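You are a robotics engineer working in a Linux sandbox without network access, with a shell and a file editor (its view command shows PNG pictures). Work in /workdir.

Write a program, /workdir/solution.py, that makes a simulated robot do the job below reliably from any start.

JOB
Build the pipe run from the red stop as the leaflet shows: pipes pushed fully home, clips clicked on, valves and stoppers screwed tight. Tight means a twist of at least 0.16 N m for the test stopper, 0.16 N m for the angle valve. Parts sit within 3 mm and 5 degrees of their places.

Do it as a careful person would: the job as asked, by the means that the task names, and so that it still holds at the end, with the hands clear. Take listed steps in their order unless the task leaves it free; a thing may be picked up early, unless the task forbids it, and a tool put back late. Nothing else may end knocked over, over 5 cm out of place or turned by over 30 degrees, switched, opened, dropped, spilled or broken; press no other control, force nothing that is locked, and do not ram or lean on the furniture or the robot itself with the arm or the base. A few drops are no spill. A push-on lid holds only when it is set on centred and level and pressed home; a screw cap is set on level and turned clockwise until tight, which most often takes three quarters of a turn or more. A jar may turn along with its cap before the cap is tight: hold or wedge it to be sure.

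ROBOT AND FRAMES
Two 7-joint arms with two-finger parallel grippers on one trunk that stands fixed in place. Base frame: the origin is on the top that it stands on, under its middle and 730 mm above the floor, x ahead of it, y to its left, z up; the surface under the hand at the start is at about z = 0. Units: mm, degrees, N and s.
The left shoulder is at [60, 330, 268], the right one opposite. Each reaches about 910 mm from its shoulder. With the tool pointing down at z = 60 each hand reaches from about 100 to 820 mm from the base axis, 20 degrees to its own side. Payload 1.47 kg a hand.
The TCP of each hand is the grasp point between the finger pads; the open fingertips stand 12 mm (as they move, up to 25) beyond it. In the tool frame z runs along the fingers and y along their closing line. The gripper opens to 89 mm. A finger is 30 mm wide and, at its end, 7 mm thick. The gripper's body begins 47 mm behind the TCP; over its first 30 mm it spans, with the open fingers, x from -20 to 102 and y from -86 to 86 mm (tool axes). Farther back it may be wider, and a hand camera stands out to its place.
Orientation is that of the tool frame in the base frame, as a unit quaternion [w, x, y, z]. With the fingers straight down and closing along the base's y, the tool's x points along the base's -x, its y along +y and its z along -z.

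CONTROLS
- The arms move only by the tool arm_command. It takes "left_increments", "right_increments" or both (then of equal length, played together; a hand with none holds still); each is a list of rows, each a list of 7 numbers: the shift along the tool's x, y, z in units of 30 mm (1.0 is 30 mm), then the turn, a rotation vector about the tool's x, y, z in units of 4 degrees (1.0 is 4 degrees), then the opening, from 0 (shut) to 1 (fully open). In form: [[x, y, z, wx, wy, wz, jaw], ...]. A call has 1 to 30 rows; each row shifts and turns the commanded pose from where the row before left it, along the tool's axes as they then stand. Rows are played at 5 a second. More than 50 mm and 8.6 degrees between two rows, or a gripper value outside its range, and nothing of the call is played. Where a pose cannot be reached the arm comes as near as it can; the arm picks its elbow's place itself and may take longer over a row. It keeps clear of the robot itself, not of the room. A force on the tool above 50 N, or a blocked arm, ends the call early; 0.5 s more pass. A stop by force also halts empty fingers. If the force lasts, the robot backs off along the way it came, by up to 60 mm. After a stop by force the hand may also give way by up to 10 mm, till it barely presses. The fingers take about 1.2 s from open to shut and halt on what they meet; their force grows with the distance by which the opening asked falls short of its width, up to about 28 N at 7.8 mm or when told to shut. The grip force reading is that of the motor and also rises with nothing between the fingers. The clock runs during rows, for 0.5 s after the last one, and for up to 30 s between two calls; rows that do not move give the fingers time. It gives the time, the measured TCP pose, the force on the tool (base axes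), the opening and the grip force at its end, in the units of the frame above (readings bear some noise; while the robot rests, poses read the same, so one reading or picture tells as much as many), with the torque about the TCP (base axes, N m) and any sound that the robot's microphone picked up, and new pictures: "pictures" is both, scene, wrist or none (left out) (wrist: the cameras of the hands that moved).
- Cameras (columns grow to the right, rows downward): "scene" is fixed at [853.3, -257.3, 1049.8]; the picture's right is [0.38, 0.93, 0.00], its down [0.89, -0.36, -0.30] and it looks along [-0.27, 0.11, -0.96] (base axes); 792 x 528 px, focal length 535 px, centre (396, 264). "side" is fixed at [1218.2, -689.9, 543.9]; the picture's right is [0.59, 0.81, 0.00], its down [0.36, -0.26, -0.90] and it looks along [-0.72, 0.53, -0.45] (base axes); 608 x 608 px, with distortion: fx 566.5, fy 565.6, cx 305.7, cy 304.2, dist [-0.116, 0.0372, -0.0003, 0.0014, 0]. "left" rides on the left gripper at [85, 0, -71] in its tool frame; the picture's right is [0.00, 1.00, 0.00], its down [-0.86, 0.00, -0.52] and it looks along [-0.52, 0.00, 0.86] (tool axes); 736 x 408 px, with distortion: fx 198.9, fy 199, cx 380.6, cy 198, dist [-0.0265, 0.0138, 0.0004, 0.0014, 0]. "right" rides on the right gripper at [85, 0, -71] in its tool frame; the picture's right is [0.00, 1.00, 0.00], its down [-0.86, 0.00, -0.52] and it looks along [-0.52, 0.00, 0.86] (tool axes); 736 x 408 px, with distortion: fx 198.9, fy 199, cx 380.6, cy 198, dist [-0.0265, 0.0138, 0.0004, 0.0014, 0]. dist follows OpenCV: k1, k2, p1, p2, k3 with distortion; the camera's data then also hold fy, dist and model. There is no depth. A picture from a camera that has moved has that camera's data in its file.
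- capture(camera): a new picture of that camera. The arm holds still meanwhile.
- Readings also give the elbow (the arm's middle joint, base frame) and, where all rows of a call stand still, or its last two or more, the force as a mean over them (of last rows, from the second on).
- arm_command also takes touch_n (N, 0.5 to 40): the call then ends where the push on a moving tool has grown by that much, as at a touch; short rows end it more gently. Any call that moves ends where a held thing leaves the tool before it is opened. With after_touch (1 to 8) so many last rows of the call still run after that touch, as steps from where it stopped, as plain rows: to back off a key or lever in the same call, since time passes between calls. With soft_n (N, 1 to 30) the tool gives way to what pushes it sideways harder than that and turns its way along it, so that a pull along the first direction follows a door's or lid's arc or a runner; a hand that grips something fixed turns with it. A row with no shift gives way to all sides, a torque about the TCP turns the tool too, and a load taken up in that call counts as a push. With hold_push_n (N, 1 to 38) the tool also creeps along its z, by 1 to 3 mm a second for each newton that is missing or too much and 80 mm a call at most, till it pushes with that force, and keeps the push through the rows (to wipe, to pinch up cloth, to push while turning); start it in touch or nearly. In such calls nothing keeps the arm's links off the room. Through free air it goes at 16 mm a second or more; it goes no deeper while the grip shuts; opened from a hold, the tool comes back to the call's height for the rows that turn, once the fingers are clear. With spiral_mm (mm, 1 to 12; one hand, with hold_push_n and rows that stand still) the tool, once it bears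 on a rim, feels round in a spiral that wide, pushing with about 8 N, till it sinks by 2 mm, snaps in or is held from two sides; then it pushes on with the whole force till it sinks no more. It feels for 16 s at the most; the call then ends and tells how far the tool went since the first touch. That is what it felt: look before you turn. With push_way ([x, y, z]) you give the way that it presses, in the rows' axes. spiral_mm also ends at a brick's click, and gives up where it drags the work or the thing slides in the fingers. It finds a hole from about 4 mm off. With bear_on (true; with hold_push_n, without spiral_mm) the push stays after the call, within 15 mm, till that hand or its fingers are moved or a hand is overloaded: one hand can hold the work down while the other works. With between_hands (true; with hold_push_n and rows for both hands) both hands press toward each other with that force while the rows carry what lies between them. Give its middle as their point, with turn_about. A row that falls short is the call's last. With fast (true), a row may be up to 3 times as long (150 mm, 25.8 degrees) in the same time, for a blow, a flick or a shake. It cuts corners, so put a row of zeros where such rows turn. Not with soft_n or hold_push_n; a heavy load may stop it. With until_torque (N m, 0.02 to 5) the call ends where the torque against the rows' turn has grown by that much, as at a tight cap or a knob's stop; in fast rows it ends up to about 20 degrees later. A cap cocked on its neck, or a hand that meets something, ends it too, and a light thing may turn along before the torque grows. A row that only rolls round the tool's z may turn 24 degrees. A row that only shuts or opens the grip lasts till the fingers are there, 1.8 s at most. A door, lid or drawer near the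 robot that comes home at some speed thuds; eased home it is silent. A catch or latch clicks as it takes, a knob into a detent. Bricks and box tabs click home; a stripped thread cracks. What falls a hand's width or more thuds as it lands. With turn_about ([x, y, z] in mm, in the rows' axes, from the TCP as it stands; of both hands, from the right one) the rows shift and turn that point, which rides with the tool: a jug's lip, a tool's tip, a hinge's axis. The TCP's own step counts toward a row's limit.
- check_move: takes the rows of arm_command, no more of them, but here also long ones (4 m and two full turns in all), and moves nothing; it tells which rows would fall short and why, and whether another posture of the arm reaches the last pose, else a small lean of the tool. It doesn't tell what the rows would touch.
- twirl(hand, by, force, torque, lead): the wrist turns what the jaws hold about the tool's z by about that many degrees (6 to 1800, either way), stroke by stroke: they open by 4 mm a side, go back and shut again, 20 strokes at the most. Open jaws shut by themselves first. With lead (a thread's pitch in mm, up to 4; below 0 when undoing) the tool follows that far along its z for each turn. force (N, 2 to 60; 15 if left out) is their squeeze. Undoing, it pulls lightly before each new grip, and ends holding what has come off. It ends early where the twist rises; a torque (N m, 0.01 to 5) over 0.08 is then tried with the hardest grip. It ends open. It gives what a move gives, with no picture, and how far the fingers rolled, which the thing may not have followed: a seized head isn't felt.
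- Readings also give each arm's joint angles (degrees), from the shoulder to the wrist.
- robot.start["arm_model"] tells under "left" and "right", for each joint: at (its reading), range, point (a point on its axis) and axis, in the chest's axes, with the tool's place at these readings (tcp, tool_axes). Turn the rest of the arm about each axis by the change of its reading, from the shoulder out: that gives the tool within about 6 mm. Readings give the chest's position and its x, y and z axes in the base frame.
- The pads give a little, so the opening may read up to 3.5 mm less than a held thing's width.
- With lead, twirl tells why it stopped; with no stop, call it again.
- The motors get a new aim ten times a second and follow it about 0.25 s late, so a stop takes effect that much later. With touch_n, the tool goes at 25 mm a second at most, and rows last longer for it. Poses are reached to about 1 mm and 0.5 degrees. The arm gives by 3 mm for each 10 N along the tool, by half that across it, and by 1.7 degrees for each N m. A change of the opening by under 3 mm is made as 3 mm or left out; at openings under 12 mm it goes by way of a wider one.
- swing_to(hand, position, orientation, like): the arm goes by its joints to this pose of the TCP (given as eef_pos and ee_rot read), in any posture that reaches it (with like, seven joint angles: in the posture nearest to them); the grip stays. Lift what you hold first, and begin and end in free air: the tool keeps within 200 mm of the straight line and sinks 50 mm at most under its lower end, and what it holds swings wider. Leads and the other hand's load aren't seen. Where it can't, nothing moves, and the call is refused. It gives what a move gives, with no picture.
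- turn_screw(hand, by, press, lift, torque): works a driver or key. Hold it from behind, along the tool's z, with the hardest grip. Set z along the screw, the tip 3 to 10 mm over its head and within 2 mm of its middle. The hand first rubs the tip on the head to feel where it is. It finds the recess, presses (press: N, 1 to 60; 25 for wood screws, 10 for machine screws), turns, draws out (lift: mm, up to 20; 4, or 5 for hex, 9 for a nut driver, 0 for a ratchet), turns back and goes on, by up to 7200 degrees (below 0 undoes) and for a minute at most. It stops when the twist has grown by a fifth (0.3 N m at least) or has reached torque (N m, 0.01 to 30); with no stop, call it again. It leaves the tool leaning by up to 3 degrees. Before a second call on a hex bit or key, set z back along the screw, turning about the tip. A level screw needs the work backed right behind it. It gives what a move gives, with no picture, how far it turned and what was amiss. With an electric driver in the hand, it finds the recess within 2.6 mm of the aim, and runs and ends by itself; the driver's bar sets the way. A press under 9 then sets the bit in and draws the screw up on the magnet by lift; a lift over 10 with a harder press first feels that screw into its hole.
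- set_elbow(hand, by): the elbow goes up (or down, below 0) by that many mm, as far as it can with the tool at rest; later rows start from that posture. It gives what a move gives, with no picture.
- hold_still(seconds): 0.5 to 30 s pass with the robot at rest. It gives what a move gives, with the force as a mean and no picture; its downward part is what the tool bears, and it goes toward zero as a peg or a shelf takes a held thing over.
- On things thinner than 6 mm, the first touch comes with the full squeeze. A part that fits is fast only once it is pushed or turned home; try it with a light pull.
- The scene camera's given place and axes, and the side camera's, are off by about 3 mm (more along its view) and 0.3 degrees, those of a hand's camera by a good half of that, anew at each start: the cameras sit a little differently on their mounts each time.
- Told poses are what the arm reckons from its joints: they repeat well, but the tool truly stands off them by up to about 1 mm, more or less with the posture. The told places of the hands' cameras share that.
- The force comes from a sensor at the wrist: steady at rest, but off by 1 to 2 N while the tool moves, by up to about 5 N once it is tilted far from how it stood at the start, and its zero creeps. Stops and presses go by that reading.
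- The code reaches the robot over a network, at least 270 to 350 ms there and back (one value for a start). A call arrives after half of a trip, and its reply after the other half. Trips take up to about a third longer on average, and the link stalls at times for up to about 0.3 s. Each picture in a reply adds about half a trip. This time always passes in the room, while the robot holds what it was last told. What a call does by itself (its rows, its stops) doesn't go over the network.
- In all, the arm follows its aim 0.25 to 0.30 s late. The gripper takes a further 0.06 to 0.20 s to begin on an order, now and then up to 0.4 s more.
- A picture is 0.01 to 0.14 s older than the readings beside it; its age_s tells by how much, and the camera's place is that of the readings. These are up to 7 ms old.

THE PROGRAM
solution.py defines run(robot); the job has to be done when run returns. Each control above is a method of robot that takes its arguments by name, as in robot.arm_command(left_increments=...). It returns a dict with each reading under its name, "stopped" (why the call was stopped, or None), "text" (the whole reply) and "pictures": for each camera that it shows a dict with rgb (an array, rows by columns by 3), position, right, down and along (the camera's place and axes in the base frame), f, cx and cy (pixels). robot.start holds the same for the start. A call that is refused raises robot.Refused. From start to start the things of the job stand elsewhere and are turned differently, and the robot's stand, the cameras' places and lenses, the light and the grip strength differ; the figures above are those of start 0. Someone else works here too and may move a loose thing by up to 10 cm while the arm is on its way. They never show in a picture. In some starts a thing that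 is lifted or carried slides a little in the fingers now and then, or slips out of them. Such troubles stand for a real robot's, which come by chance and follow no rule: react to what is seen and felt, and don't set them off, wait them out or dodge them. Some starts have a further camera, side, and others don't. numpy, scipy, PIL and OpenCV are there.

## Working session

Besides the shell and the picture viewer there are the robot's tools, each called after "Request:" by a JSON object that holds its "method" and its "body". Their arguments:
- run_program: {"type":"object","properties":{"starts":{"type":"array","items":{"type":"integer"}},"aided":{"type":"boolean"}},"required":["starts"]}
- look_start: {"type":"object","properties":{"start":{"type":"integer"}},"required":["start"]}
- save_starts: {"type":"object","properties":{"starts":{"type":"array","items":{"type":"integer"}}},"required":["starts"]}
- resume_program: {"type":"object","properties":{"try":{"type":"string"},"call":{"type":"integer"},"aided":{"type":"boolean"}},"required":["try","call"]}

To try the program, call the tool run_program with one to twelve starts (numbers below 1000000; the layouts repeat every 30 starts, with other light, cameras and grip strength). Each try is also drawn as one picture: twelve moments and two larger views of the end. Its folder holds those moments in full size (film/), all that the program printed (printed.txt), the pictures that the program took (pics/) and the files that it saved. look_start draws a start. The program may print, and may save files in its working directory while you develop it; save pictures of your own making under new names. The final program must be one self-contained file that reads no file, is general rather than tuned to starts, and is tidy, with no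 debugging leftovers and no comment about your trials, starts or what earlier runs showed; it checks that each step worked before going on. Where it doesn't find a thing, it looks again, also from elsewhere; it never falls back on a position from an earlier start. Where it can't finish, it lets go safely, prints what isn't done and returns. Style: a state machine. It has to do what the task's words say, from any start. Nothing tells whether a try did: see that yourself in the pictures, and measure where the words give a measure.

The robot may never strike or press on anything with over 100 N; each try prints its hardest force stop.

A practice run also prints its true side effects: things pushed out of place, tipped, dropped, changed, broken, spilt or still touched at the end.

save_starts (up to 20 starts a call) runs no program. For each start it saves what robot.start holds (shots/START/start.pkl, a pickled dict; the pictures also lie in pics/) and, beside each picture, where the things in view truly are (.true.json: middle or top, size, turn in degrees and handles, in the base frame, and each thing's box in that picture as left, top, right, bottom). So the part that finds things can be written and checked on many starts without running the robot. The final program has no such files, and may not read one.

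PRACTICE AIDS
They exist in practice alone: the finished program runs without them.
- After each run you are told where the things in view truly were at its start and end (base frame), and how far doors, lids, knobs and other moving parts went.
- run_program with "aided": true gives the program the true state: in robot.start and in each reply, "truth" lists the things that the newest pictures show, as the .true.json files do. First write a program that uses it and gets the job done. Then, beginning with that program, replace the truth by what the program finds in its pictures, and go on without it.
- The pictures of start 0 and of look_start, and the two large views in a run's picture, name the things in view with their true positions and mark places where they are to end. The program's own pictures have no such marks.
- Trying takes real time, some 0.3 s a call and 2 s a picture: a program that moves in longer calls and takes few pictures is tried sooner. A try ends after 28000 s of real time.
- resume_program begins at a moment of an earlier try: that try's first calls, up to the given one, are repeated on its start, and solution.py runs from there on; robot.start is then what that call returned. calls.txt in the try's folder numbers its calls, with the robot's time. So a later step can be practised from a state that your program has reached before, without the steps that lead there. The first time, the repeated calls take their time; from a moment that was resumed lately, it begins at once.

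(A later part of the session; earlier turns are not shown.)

View /workdir/v/sc0.jpg

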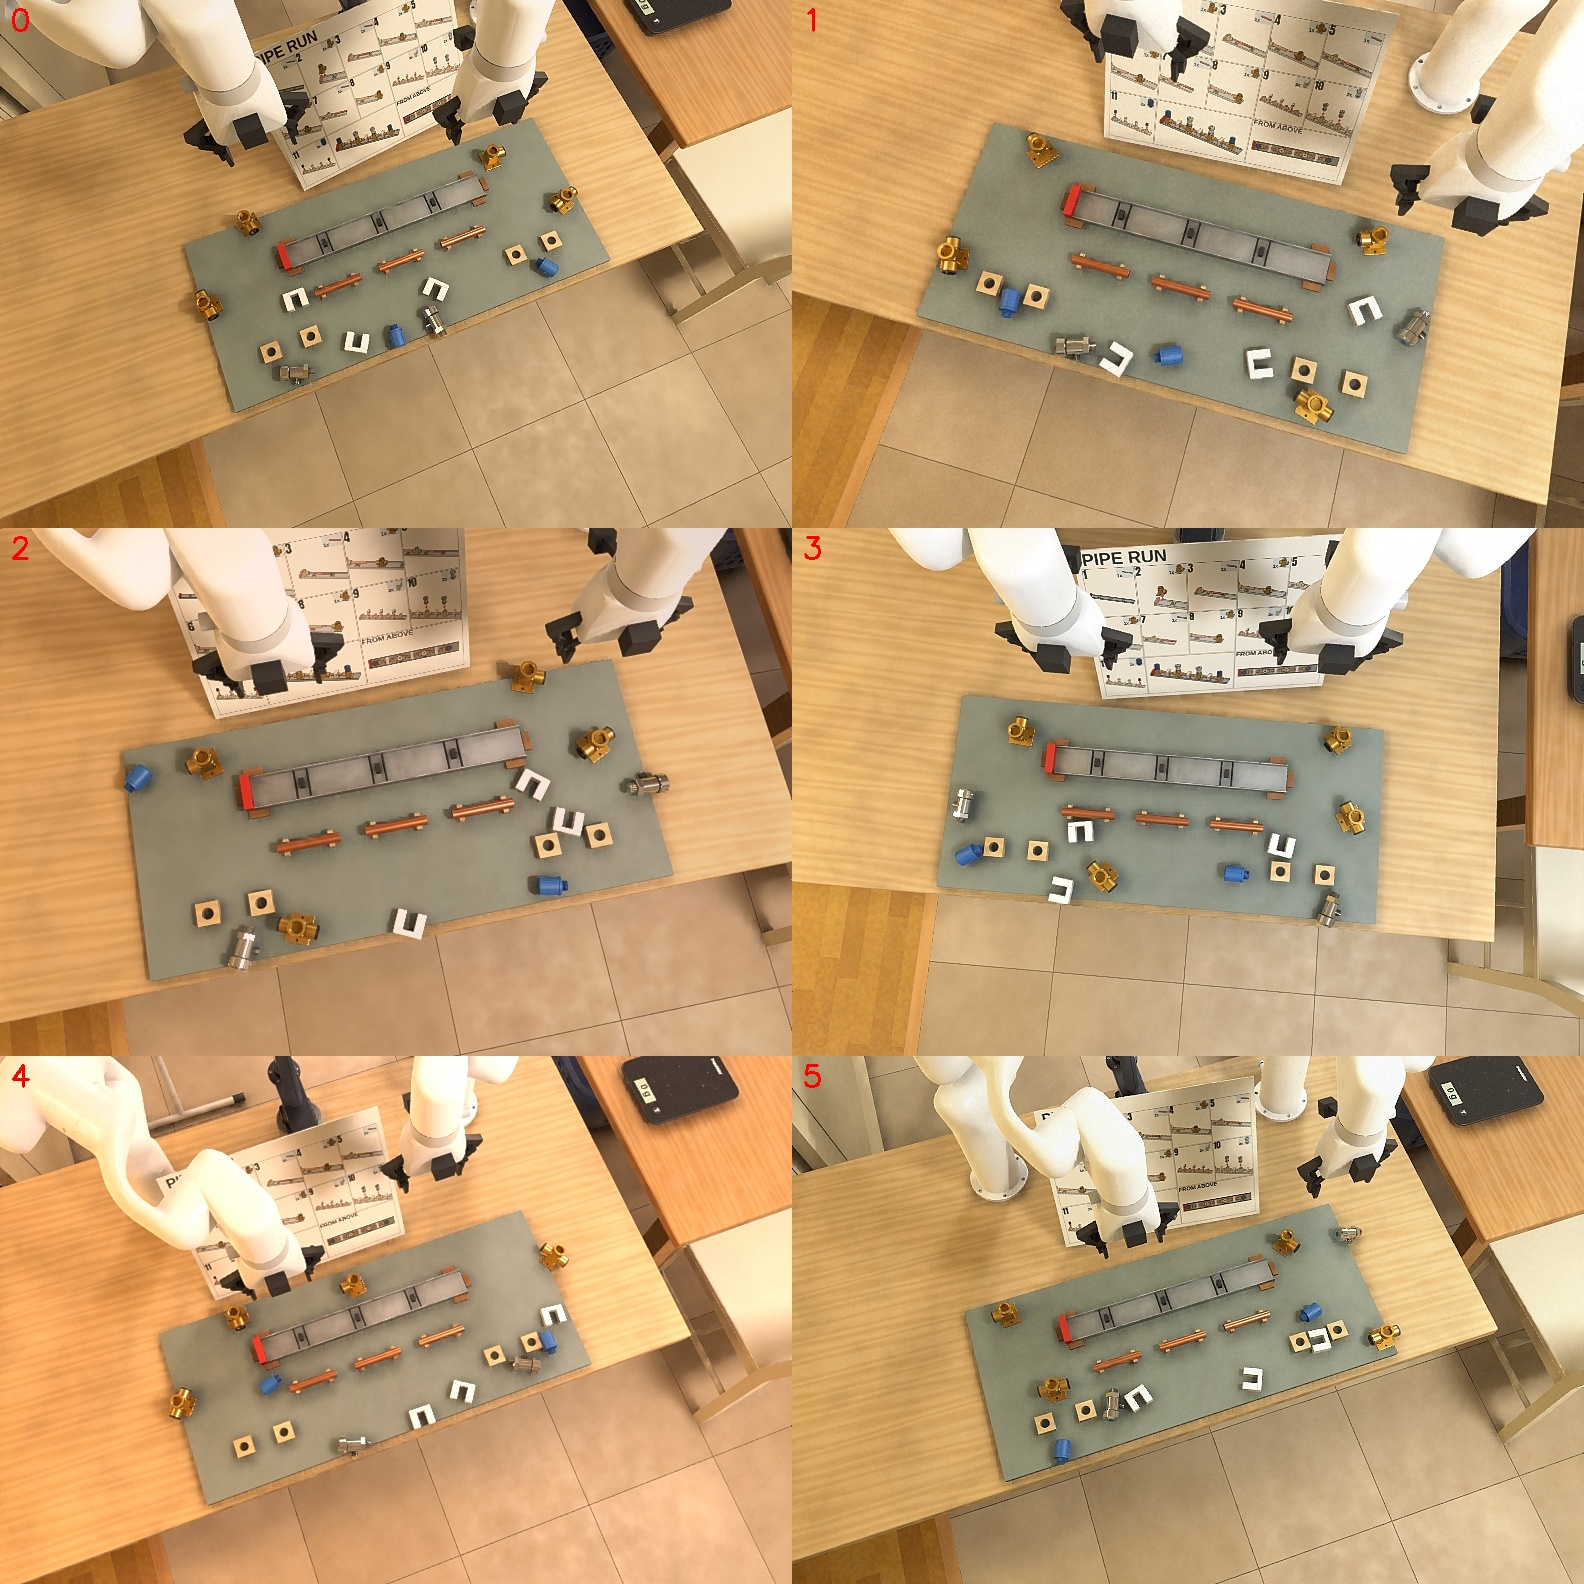

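View /workdir/v/sc1.jpg

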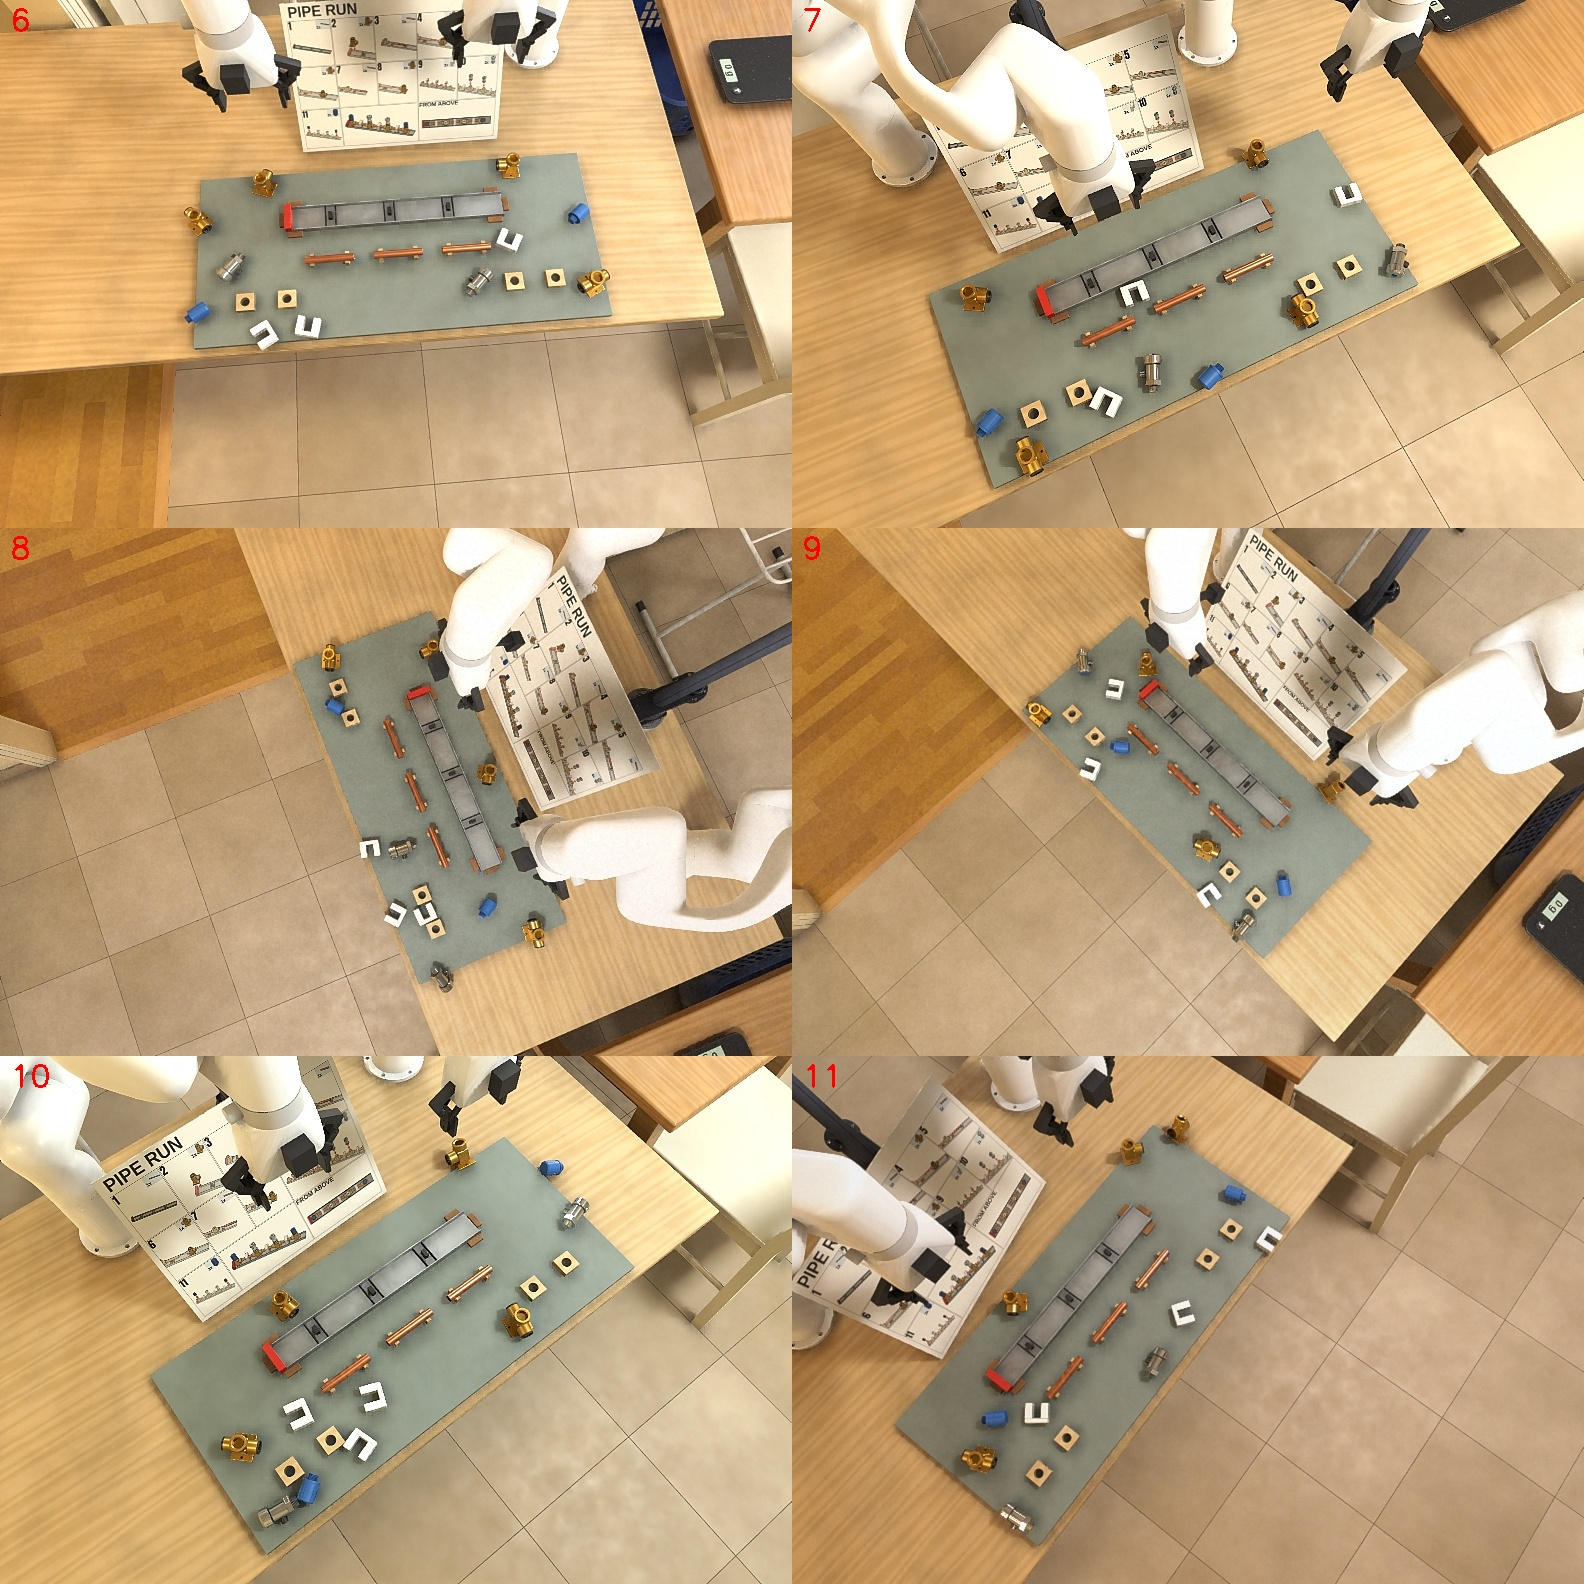

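```bash
cd /workdir; sed -n 1,60p /tmp/all.txt; cat > lib0.py <<'E'
import numpy as np, cv2, pickle, json
from scipy.spatial.transform import Rotation as Rot
def q2R(q): return Rot.from_quat([q[1],q[2],q[3],q[0]]).as_matrix()
def R2q(R):
    q=Rot.from_matrix(R).as_quat(); return [float(q[3]),float(q[0]),float(q[1]),float(q[2])]
def rot(ax,deg):
    ax=np.array({'x':[1,0,0],'y':[0,1,0],'z':[0,0,1]}[ax] if isinstance(ax,str) else ax,float)
    return Rot.from_rotvec(ax/np.linalg.norm(ax)*np.radians(deg)).as_matrix()
DOWN=np.diag([-1.,1,-1])
class B:
    def __init__(s,robot):
        s.r=robot; s.last=robot.start; s.jaw={h:s.last[h+'_finger_gap']/89 for h in('left','right')}; s.n=0
        s.log=[]
    def pose(s,h): return np.array(s.last[h+'_eef_pos'],float),q2R(s.last[h+'_ee_rot'])
    def rows(s,p0,R0,p1,R1,jaw,step=40,ang=8):
        rv=Rot.from_matrix(R0.T@R1).as_rotvec()
        n=max(1,int(np.ceil(max(np.linalg.norm(p1-p0)/step,np.degrees(np.linalg.norm(rv))/ang))))
        out=[];R=R0
        for i in range(n):
            d=R.T@(p1-p0)/n
            out.append([*map(float,d/30),*map(float,np.degrees(rv)/n/4),float(jaw)])
            R=R@Rot.from_rotvec(rv/n).as_matrix()
        return out
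    def cmd(s,h,rows,**k):
        for i in range(0,len(rows),30):
            s.last=s.r.arm_command(**{h+'_increments':rows[i:i+30]},**k)
            if s.last['stopped']: print('STOP',s.last['stopped']);break
        return s.last
    def go(s,h,p,R=None,jaw=None,step=40,**k):
        p0,R0=s.pose(h)
        if R is None:R=R0
        if jaw is not None:s.jaw[h]=min(1,jaw/89)
        s.jaw[h]=min(1,s.jaw[h])
        r=s.cmd(h,s.rows(p0,R0,np.array(p,float),R,s.jaw[h],step),**k)
        p1,R1=s.pose(h)
        print(h,'go',np.round(p,1),'->',p1,'angerr %.2f'%np.degrees(Rot.from_matrix(R.T@R1).magnitude()),'F',r[h+'_contact_force'],'gap',r[h+'_finger_gap'],'J',r[h+'_joint angles'],'t',r['time_s'])
        return r
    def grip(s,h,mm):
        s.jaw[h]=min(1,mm/89); r=s.cmd(h,[[0,0,0,0,0,0,s.jaw[h]]]); print('grip',r[h+'_finger_gap'],r[h+'_grasp_force']);return r
    def snap(s,cam,name=None):
        r=s.r.capture(camera=cam); s.n+=1
        d=dict(r['pictures'][cam]); d['truth']=r.get('truth'); d['read']={k:v for k,v in s.last.items() if k not in('pictures','truth')}
        pickle.dump(d,open(f'{name or s.n}_{cam}.pkl','wb'))
        return r
E
cat lib0.py > solution.py; cat >> solution.py <<'E'
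def run(robot):
    b=B(robot)
    T=robot.start['truth']; print(T)
    b.go('left',[400,450,350]); b.go('right',[400,-450,350])
    r=b.snap('scene'); print(r.keys()); print(r['text']); b.snap('side')
    # leaflet
    R=rot('z',180)@DOWN
    b.go('right',[450,-200,300],rot('z',90)@DOWN)
    b.go('right',[380,-100,200],rot('z',179)@DOWN@rot('y',0))
    b.snap('right')
    for y in (-150,-20,110):
        b.go('right',[330,y,150],rot('z',179)@DOWN@rot('y',-20)); b.snap('right')
        b.go('right',[300,y,240],rot('z',179)@DOWN@rot('y',-20)); b.snap('right')
    print(b.last['text'])
E
```

```text
== 0 ['scene', 'right', 'left', 'side'] [496.5, 34.4, 344.4] [411.9, -287.6, 357.5] [ 853.3 -257.3 1049.8] 535.0 (528, 792, 3) 198.9 (408, 736, 3) [-0.0, -0.1, 268.1]
    angle valve [693.0, -387.0, 25.0] [30.0, 37.0, 62.0] -13.0 87
    angle valve [701.0, -108.0, 25.0] [30.0, 37.0, 62.0] -77.0 87
    brass elbow [370.0, -380.0, 35.0] [48.0, 44.0, 46.0] 13.0 0
    brass elbow [417.0, 151.0, 35.0] [48.0, 44.0, 46.0] 90.0 0
    brass tee [503.0, -506.0, 35.0] [60.0, 44.0, 46.0] 10.0 0
    brass tee [565.0, 242.0, 35.0] [60.0, 44.0, 46.0] 109.0 0
    copper pipe [560.0, -255.0, 27.0] [95.0, 15.0, 15.0] 90.0 4
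    copper pipe [560.0, -120.0, 27.0] [95.0, 15.0, 15.0] 90.0 4
    copper pipe [560.0, 15.0, 27.0] [95.0, 15.0, 15.0] 90.0 4
    mounting rail [465.0, -120.0, 23.0] [444.0, 54.0, 22.0] 90.0 0
    pipe clip [555.0, -343.0, 20.0] [16.0, 43.0, 36.0] -6.0 90
    pipe clip [640.0, -80.0, 20.0] [16.0, 43.0, 36.0] -64.0 90
    pipe clip [680.0, -262.0, 20.0] [16.0, 43.0, 36.0] 159.0 90
    pipe run job board [535.0, -120.0, 14.0] [800.0, 360.0, 28.0] 90.0 0
    test stopper [697.0, -187.0, 26.0] [29.0, 29.0, 44.0] 73.0 93
    test stopper [681.0, 144.0, 26.0] [29.0, 29.0, 44.0] -55.0 92
== 1 ['scene', 'right', 'left', 'side'] [451.7, 280.8, 309.6] [371.9, -122.6, 350.1] [ 798.6   61.3 1039.1] 648.8 (528, 792, 3) 198.9 (408, 736, 3) [-0.0, -0.1, 268.1]
    angle valve [698.0, -152.0, 25.0] [30.0, 37.0, 62.0] 23.0 87
    angle valve [524.0, 356.0, 25.0] [30.0, 37.0, 62.0] 72.0 87
    brass elbow [388.0, -320.0, 35.0] [48.0, 44.0, 46.0] -129.0 0
    brass elbow [398.0, 259.0, 35.0] [48.0, 44.0, 46.0] -71.0 0
    brass tee [609.0, -393.0, 35.0] [60.0, 44.0, 46.0] 14.0 0
    brass tee [684.0, 224.0, 35.0] [60.0, 44.0, 46.0] 72.0 0
    copper pipe [560.0, -155.0, 27.0] [95.0, 15.0, 15.0] 90.0 4
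    copper pipe [560.0, -20.0, 27.0] [95.0, 15.0, 15.0] 90.0 4
    copper pipe [560.0, 115.0, 27.0] [95.0, 15.0, 15.0] 90.0 4
    leaflet [222.0, -22.0, 133.0] [420.0, 193.0, 265.0] 93.0 0
    mounting rail [465.0, -20.0, 23.0] [444.0, 54.0, 22.0] 90.0 0
    pipe clip [697.0, -86.0, 20.0] [16.0, 43.0, 36.0] -72.0 90
    pipe clip [644.0, 131.0, 20.0] [16.0, 43.0, 36.0] 122.0 90
    pipe clip [516.0, 272.0, 20.0] [16.0, 43.0, 36.0] 43.0 90
    test stopper [658.0, -278.0, 26.0] [29.0, 29.0, 44.0] 117.0 92
    test stopper [671.0, -10.0, 26.0] [29.0, 29.0, 44.0] 33.0 92
== 2 ['scene', 'right', 'left', 'side'] [432.2, 165.3, 285.8] [398.8, -235.4, 285.2] [ 760.7 -162.9 1115.1] 725.3 (528, 792, 3) 198.9 (408, 736, 3) [-0.0, -0.1, 268.2]
    angle valve [696.0, -372.0, 25.0] [30.0, 37.0, 62.0] 71.0 87
    angle valve [571.0, 272.0, 23.0] [30.0, 37.0, 62.0] 160.0 97
    brass elbow [405.0, -395.0, 35.0] [48.0, 44.0, 46.0] -77.0 0
    brass elbow [365.0, 135.0, 35.0] [48.0, 44.0, 46.0] 68.0 0
    brass tee [683.0, -291.0, 35.0] [60.0, 44.0, 46.0] -114.0 0
    brass tee [494.0, 210.0, 35.0] [60.0, 44.0, 46.0] 115.0 0
    copper pipe [560.0, -255.0, 27.0] [95.0, 15.0, 15.0] 90.0 4
    copper pipe [560.0, -120.0, 27.0] [95.0, 15.0, 15.0] 90.0 4
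    copper pipe [560.0, 15.0, 27.0] [95.0, 15.0, 15.0] 90.0 4
    leaflet [229.0, -161.0, 133.0] [420.0, 193.0, 265.0] 91.0 0
    mounting rail [465.0, -120.0, 23.0] [444.0, 54.0, 22.0] 90.0 0
    pipe clip [709.0, -130.0, 20.0] [16.0, 43.0, 36.0] 15.0 90
    pipe clip [538.0, 99.0, 20.0] [16.0, 43.0, 36.0] -60.0 90
    pipe clip [606.0, 138.0, 20.0] [16.0, 43.0, 36.0] 162.0 90
    test stopper [411.0, -499.0, 26.0] [29.0, 29.0, 44.0] 131.0 92
    test stopper [696.0, 90.0, 26.0] [29.0, 29.0, 44.0] -101.0 92
== 3 ['scene', 'right', 'left', 'side'] [348.2, 180.1, 337.8] [364.6, -145.1, 308.7] [ 632.2   35.1 1057. ] 566.8 (528, 792, 3) 198.9 (408, 736, 3) [0.0, -0.1, 267.9]
    angle valve [565.0, -386.0, 25.0] [30.0, 37.0, 62.0] -89.0 87
    angle valve [695.0, 295.0, 25.0] [30.0, 37.0, 62.0] 77.0 87
    brass elbow [418.0, -296.0, 35.0] [48.0, 44.0, 46.0] 175.0 0
    brass elbow [387.0, 288.0, 35.0] [48.0, 44.0, 46.0] -49.0 0
    brass tee [671.0, -118.0, 35.0] [60.0, 44.0, 46.0] -131.0 0
    brass tee [528.0, 322.0, 35.0] [60.0, 44.0, 46.0] -150.0 0
    copper pipe [560.0, -155.0, 27.0] [95.0, 15.0, 15.0] 90.0 4
    copper pipe [560.0, -20.0, 27.0] [95.0, 15.0, 15.0] 90.0 4
```

```bash
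cd /workdir; sed -i "s/rot('z',90)@DOWN/rot('z',-90)@DOWN/; s/rot('z',179)/rot('z',-179)/g" solution.py; tail -15 solution.py
```

```text
        return r
def run(robot):
    b=B(robot)
    T=robot.start['truth']; print(T)
    b.go('left',[400,450,350]); b.go('right',[400,-450,350])
    r=b.snap('scene'); print(r.keys()); print(r['text']); b.snap('side')
    # leaflet
    R=rot('z',180)@DOWN
    b.go('right',[450,-200,300],rot('z',-90)@DOWN)
    b.go('right',[380,-100,200],rot('z',-179)@DOWN@rot('y',0))
    b.snap('right')
    for y in (-150,-20,110):
        b.go('right',[330,y,150],rot('z',-179)@DOWN@rot('y',-20)); b.snap('right')
        b.go('right',[300,y,240],rot('z',-179)@DOWN@rot('y',-20)); b.snap('right')
    print(b.last['text'])
```

Request:
{"method": "run_program", "body": {"starts": [1], "aided": true}}

```text
start 1: the program ran to its end; ended at 26 s after 19 calls; force stops 0; side effects: none; picture: runs/004_start1/film.png
truly, at the start (base frame, mm): brass elbow middle [388.0, -320.0, 35.0], turned -129.0 degrees; copper pipe middle [560.0, -155.0, 27.0], turned 90.0 degrees; brass tee middle [609.0, -393.0, 35.0], turned 14.0 degrees; copper pipe middle [560.0, -20.0, 27.0], turned 90.0 degrees; brass tee middle [684.0, 224.0, 35.0], turned 72.0 degrees; copper pipe middle [560.0, 115.0, 27.0], turned 90.0 degrees; brass elbow middle [398.0, 259.0, 35.0], turned -71.0 degrees; pipe clip middle [697.0, -86.0, 20.0], turned -72.0 degrees; pipe clip middle [644.0, 131.0, 20.0], turned 122.0 degrees; pipe clip middle [516.0, 272.0, 20.0], turned 43.0 degrees; test stopper middle [658.0, -278.0, 26.0], turned 117.0 degrees; angle valve middle [698.0, -152.0, 25.0], turned 23.0 degrees; angle valve middle [524.0, 356.0, 25.0],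 turned 72.0 degrees; test stopper middle [671.0, -10.0, 26.0], turned 33.0 degrees; leaflet middle [222.0, -22.0, 133.0], turned 93.0 degrees; mounting rail middle [465.0, -20.0, 23.0], turned 90.0 degrees
truly, at the end (base frame, mm): brass elbow middle [388.0, -320.0, 35.0], turned -129.0 degrees; copper pipe middle [560.0, -155.0, 27.0], turned 90.0 degrees; brass tee middle [609.0, -393.0, 35.0], turned 14.0 degrees; copper pipe middle [560.0, -20.0, 27.0], turned 90.0 degrees; brass tee middle [684.0, 224.0, 35.0], turned 72.0 degrees; copper pipe middle [560.0, 115.0, 27.0], turned 90.0 degrees; brass elbow middle [398.0, 259.0, 35.0], turned -71.0 degrees; pipe clip middle [697.0, -86.0, 20.0], turned -72.0 degrees; pipe clip middle [644.0, 131.0, 20.0], turned 122.0 degrees; pipe clip middle [516.0, 272.0, 20.0], turned 43.0 degrees; test stopper middle [658.0, -278.0, 26.0], turned 117.0 degrees; angle valve middle [698.0, -152.0, 25.0], turned 23.0 degrees; angle valve middle [524.0, 356.0, 25.0], turned 72.0 degrees; test stopper middle [671.0, -10.0, 26.0], turned 33.0 degrees; leaflet middle [222.0, -22.0, 133.0], turned 93.0 degrees; mounting rail middle [465.0, -20.0, 23.0], turned 90.0 degrees
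truly, parts that move: kitchen scale tare button slides from 0 (shut) to 2 (open) mm: -0 at the start, -0 to -0 on the way, -0 at the end
-22.0, 133.0], 'size': [420.0, 193.0, 265.0], 'yaw': 93.0, 'tilt': 0, 'foot_top_z': [0.0, 265.0]}, {'name': 'mounting rail', 'centre': [465.0, -20.0, 23.0], 'size': [444.0, 54.0, 22.0], 'yaw': 90.0, 'tilt': 0, 'foot_top_z': [12.0, 34.0]}]
left go [400 450 350] -> [399.8 450.5 349.5] angerr 0.26 F [-0.2, -0.4, -0.2] gap 88.9 J [56.0, -45.3, -49.2, 116.9, -32.6, 95.3, -166.8] t 1.8
right go [ 400 -450  350] -> [ 399.5 -450.1  350.6] angerr 0.23 F [0.1, 0.0, -0.4] gap 88.9 J [54.8, -44.2, -48.8, 116.9, -31.6, 94.9, -167.6] t 4.4
dict_keys(['stopped', 'text', 'taken', 'truth', 'pictures'])
taken
right go [ 450 -200  300] -> [ 450.3 -200.1  298.4] angerr 0.14 F [0.3, -0.2, 0.2] gap 88.9 J [47.3, -14.5, -25.7, 118.9, -6.6, 74.5, -65.8] t 8.8
right go [ 380 -100  200] -> [ 380.5 -100.7  200.1] angerr 0.47 F [0.3, 0.1, 0.3] gap 88.9 J [41.1, -12.5, -5.1, 134.9, -1.7, 57.7, 36.0] t 12.1
right go [ 330 -150  150] -> [ 329.4 -148.9  150. ] angerr 0.42 F [0.1, -0.3, -0.2] gap 88.9 J [39.0, -8.0, -11.0, 137.6, 8.5, 68.0, 23.0] t 14.1
right go [ 300 -150  240] -> [ 300.4 -150.8  240.1] angerr 0.33 F [-0.2, -0.2, 0.1] gap 88.9 J [42.9, -19.6, -12.2, 132.9, 6.2, 83.4, 29.1] t 16.1
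right go [330 -20 150] -> [329.9 -19.6 149. ] angerr 0.29 F [-0.1, 0.0, 0.2] gap 88.9 J [47.7, 6.2, -5.8, 122.1, 14.8, 68.1, 33.4] t 18.5
right go [300 -20 240] -> [299.2 -20.1 240.4] angerr 0.41 F [0.1, -0.1, -0.1] gap 88.9 J [48.4, -3.8, -3.9, 118.2, 13.3, 80.8, 39.7] t 20.6
right go [330 110 150] -> [331.1 110.8 150.1] angerr 0.11 F [0.1, -0.1, 0.0] gap 88.9 J [54.2, 22.9, -2.7, 99.3, 17.2, 71.6, 43.2] t 23.1
right go [300 110 240] -> [299.1 109.9 240.6] angerr 0.20 F [0.3, -0.1, 0.0] gap 88.9 J [55.2, 14.5, -1.3, 96.2, 16.3, 81.7, 48.9] t 25.3
time_s: 25.3
left_eef_pos: [399.9, 450.3, 350.4]
left_ee_rot: [0.0, 0.001, 1.0, 0.0]
left_contact_force: [-0.1, -0.1, -0.1]
left_moment: [0.01, -0.02, 0.0]
left_finger_gap: 88.9
left_grasp_force: 0.0
left_joint angles: [56.0, -45.0, -49.1, 116.7, -32.5, 95.5, -166.8]
left_elbow: [-9.0, 504.0, 498.9]
right_eef_pos: [299.1, 109.9, 240.6]
right_ee_rot: [0.001, 0.985, 0.009, -0.172]
right_contact_force: [0.3, -0.1, 0.0]
right_moment: [0.03, 0.05, 0.0]
right_finger_gap: 88.9
right_grasp_force: 0.1
right_joint angles: [55.2, 14.5, -1.3, 96.2, 16.3, 81.7, 48.9]
right_elbow: [131.8, -229.0, 538.9]
right joints allow a turn about the tool's z of: [130.0, -230.0]
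chest position: [-0.0, -0.1, 268.1]
chest axes: [[1.0, 0.0, 0.0], [0.0, 1.0, 0.0], [0.0, 0.0, 1.0]]
```

```bash
cd /workdir; ls -R runs/004_start1 | head -60; cat runs/004_start1/calls.txt
```

```text
runs/004_start1:
1_scene.pkl
2_side.pkl
3_right.pkl
4_right.pkl
5_right.pkl
6_right.pkl
7_right.pkl
8_right.pkl
9_right.pkl
calls.txt
film
film.png
pics
printed.txt
solution.py

runs/004_start1/film:
00_0s.png
01_0s.png
02_5s.png
03_5s.png
04_12s.png
05_12s.png
06_18s.png
07_18s.png
08_24s.png
09_24s.png
10_26s.png
11_26s.png

runs/004_start1/pics:
000_left.json
000_left.png
000_right.json
000_right.png
000_scene.json
000_scene.png
000_side.json
000_side.png
003_scene.json
003_scene.png
004_side.json
004_side.png
008_right.json
008_right.png
010_right.json
010_right.png
012_right.json
012_right.png
015_right.json
015_right.png
017_right.json
017_right.png
019_right.json
019_right.png
022_right.json
022_right.png
1 1.8 s arm_command
2 4.4 s arm_command
3 4.8 s capture
4 5.3 s capture
5 8.8 s arm_command
6 12.1 s arm_command
7 12.5 s capture
8 14.1 s arm_command
9 14.4 s capture
10 16.1 s arm_command
11 16.4 s capture
12 18.5 s arm_command
13 18.8 s capture
14 20.6 s arm_command
15 20.9 s capture
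16 23.1 s arm_command
17 23.5 s capture
18 25.3 s arm_command
19 25.6 s capture
```

```bash
cd /workdir; python3 -c "
import cv2,numpy as np
ims=[cv2.imread(f'runs/004_start1/pics/{n}_right.png') for n in ('010','012','015','017','019','022')]
cv2.imwrite('v/a.png',np.vstack([np.hstack(ims[i:i+2]) for i in (0,2,4)]))"
```

```text
(no output)
```

View /workdir/v/a.png

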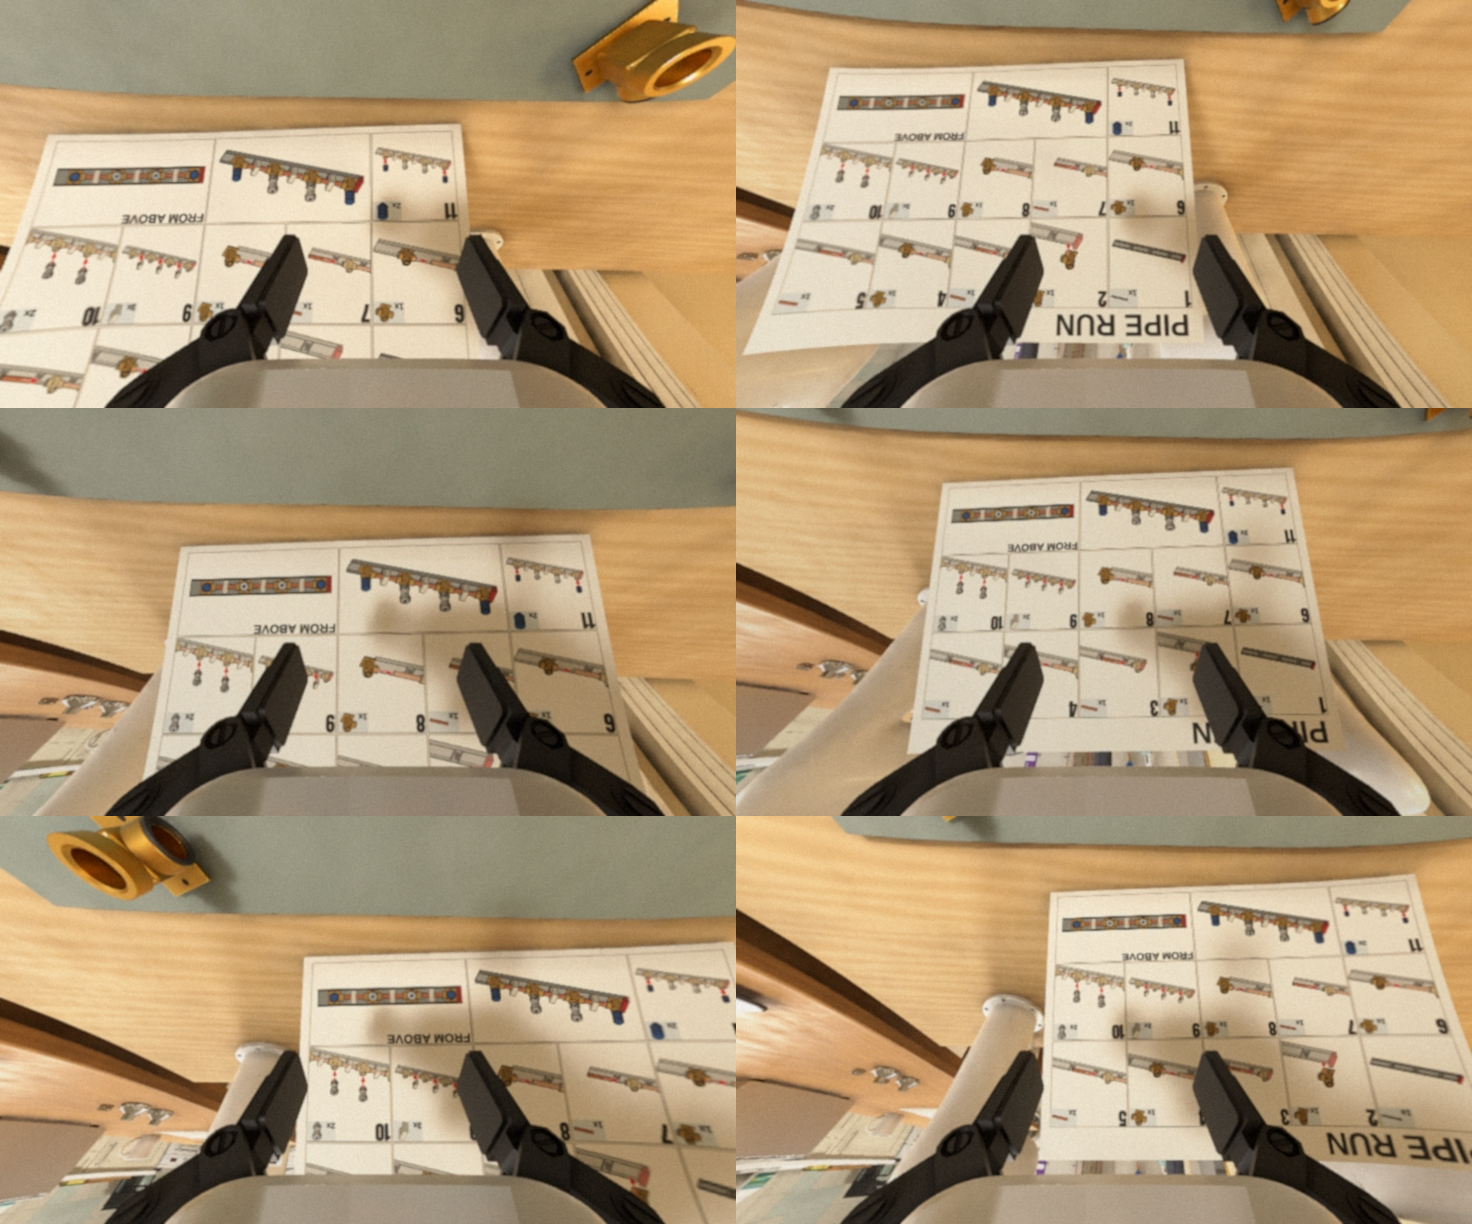

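View /workdir/runs/004_start1/film.png

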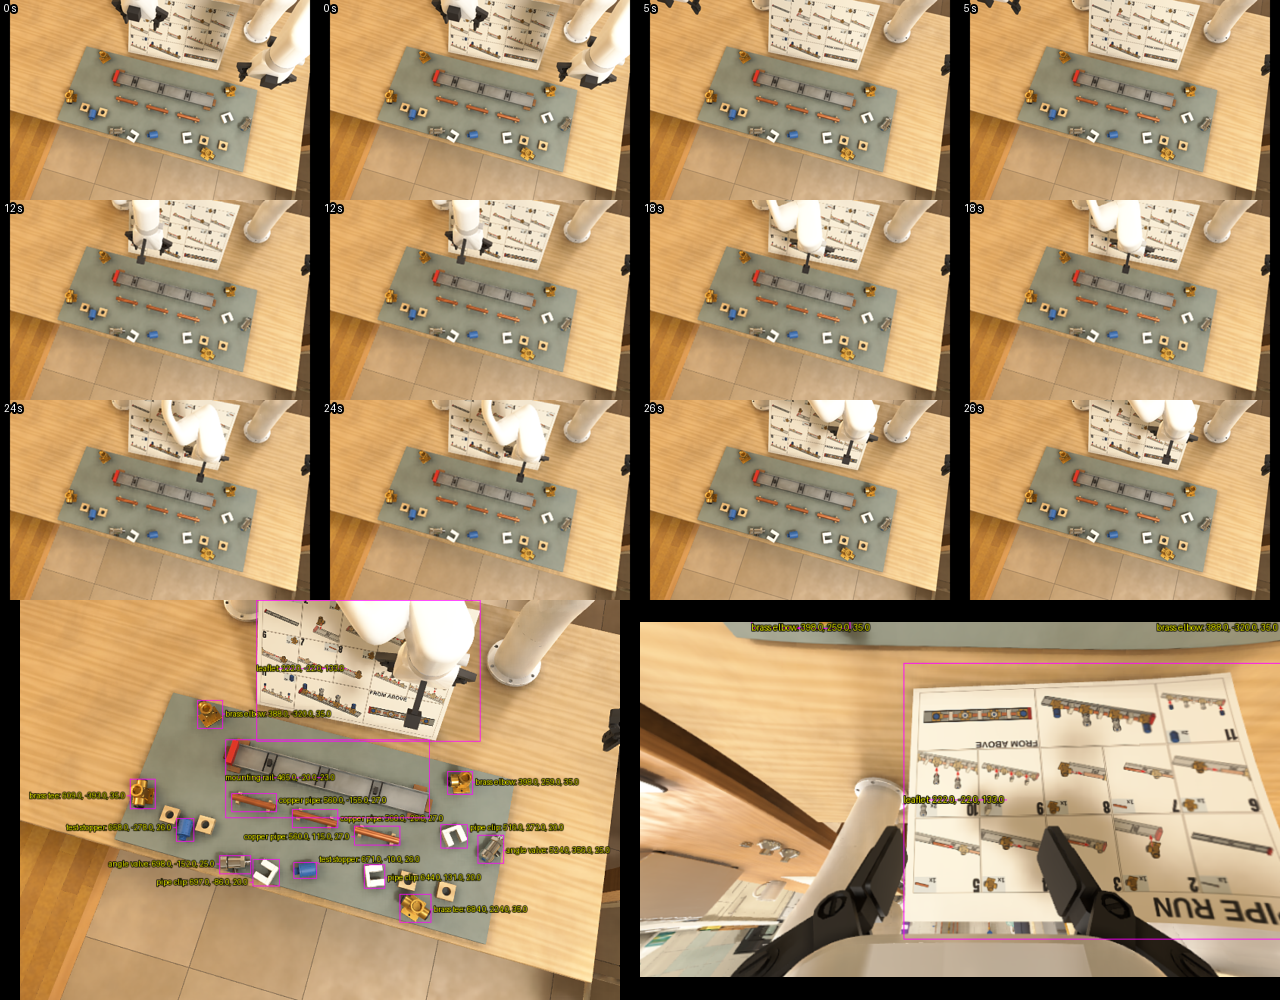

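```bash
cd /workdir; python3 -c "
import cv2,numpy as np
a=cv2.imread('runs/004_start1/pics/010_right.png')[110:370,0:480][::-1,::-1]
b=cv2.imread('runs/004_start1/pics/012_right.png')[50:350,0:480][::-1,::-1]
cv2.imwrite('v/a.png',cv2.resize(np.vstack([b,a]),None,fx=3,fy=3,interpolation=cv2.INTER_CUBIC))"
```

```text
(no output)
```

View /workdir/v/a.png

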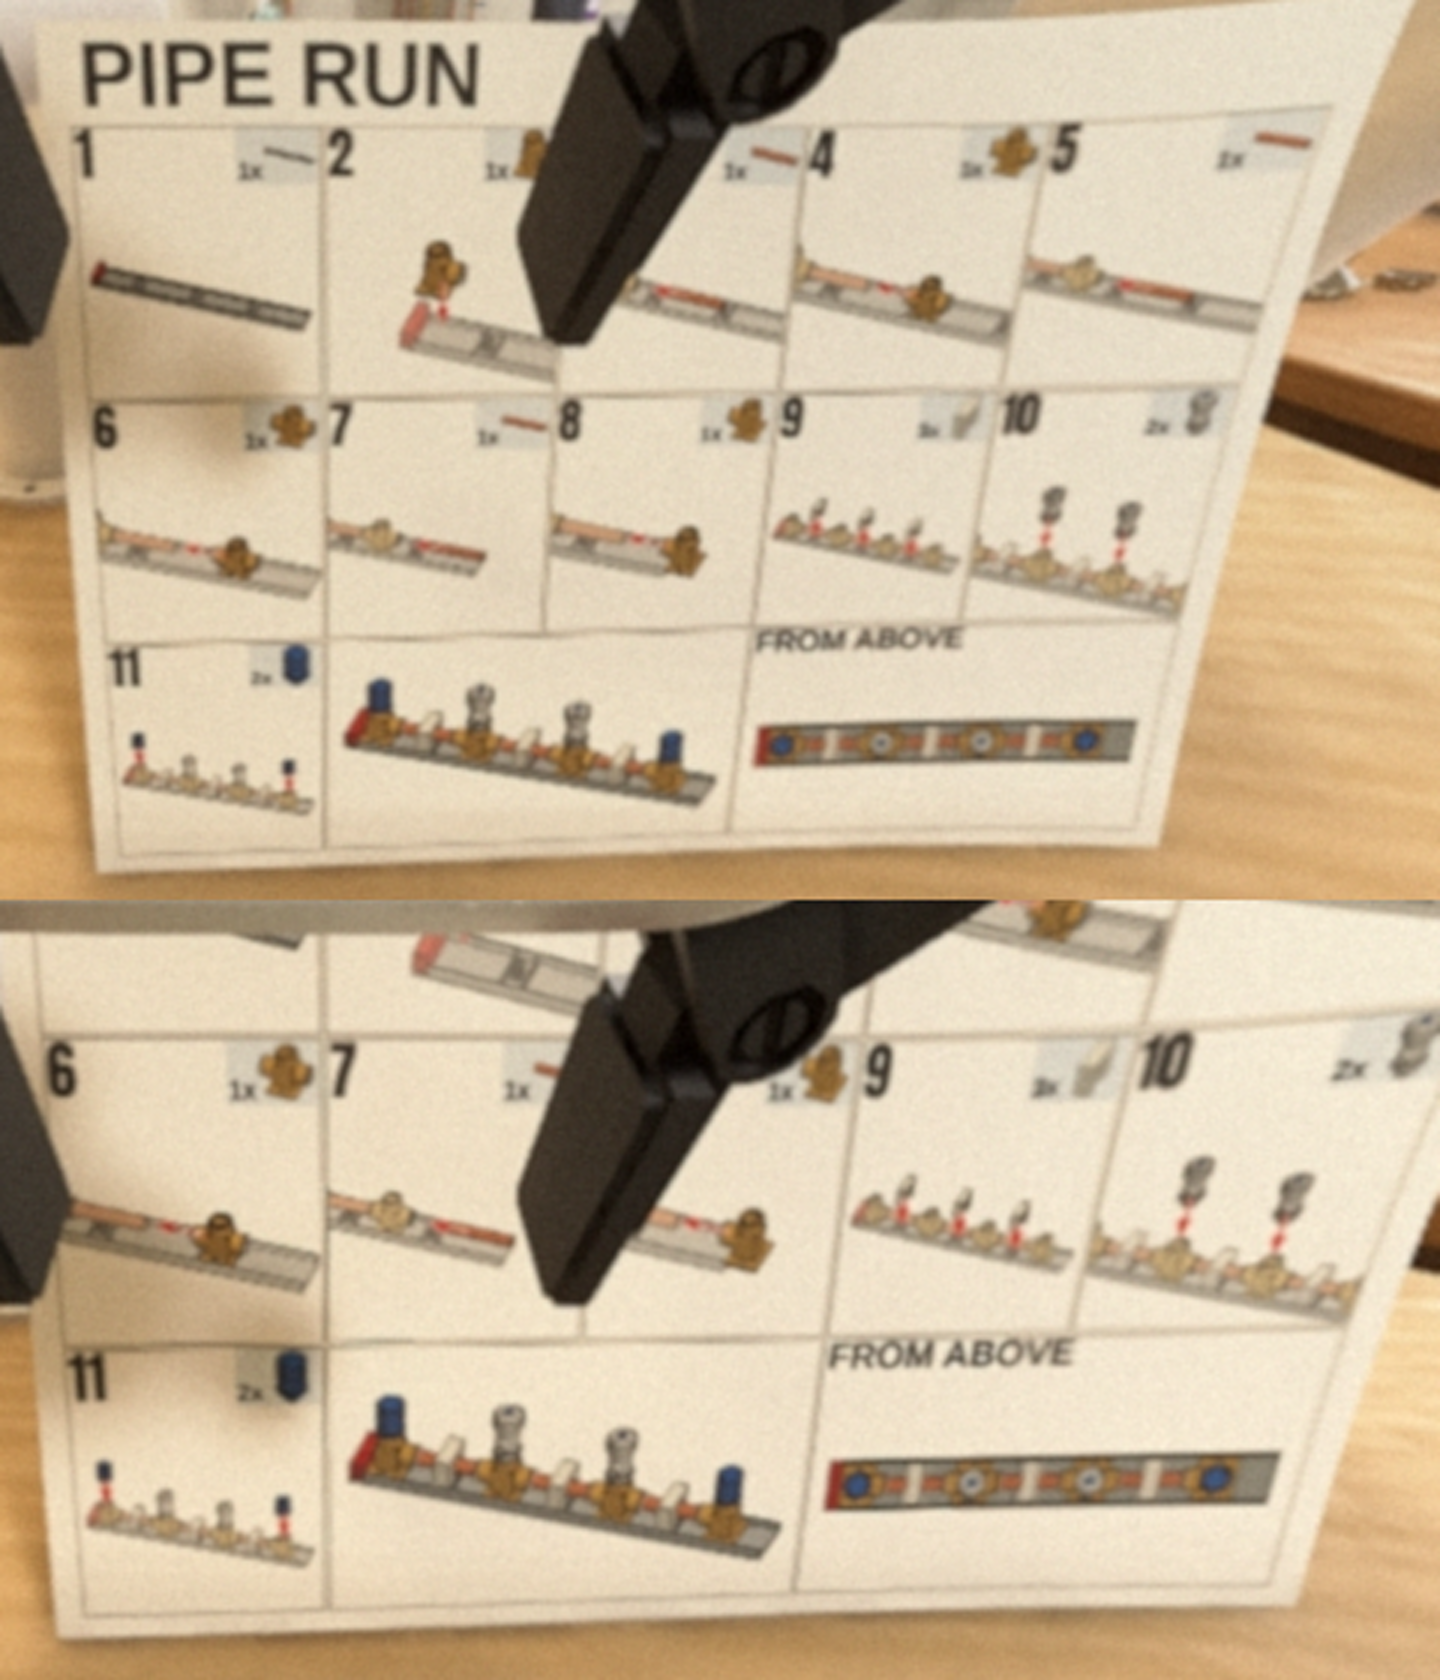

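```bash
cd /workdir; cat lib0.py > solution.py; cat >> solution.py <<'E'
CAM=np.array([85,0,-71.])
def view(b,h,tgt,yaw,elev,dist,name):
    # camera at dist from tgt, looking with given elevation; the target lies 12 deg above picture centre
    best=None
    R=rot('z',yaw)@DOWN@rot('y',-(90-elev)+19)
    d=R@rot('y',-19)@np.array([0,0,1.])
    p=np.array(tgt)-d*dist-R@CAM
    cur,_=b.pose(h)
    b.go(h,[cur[0],cur[1],max(cur[2],130)])
    b.go(h,[p[0],p[1],max(p[2],130)],R)
    b.go(h,p,R)
    b.snap(h,name)
def run(robot):
    b=B(robot)
    b.go('left',[400,450,350])
    b.go('right',[450,-300,250])
    for name,t in dict(elbow=[388,-320,35],tee=[609,-393,35],stop=[658,-278,26],valve=[698,-152,25],clip=[697,-86,20],pipe=[560,-155,27],red=[465,-220,25],seat=[465,-150,25]).items():
        for yaw in (0,-90):
            view(b,'right',t,yaw,85,125,f'{name}_{yaw}_85')
            view(b,'right',t,yaw,45,120,f'{name}_{yaw}_45')
E
```

```text
(no output)
```

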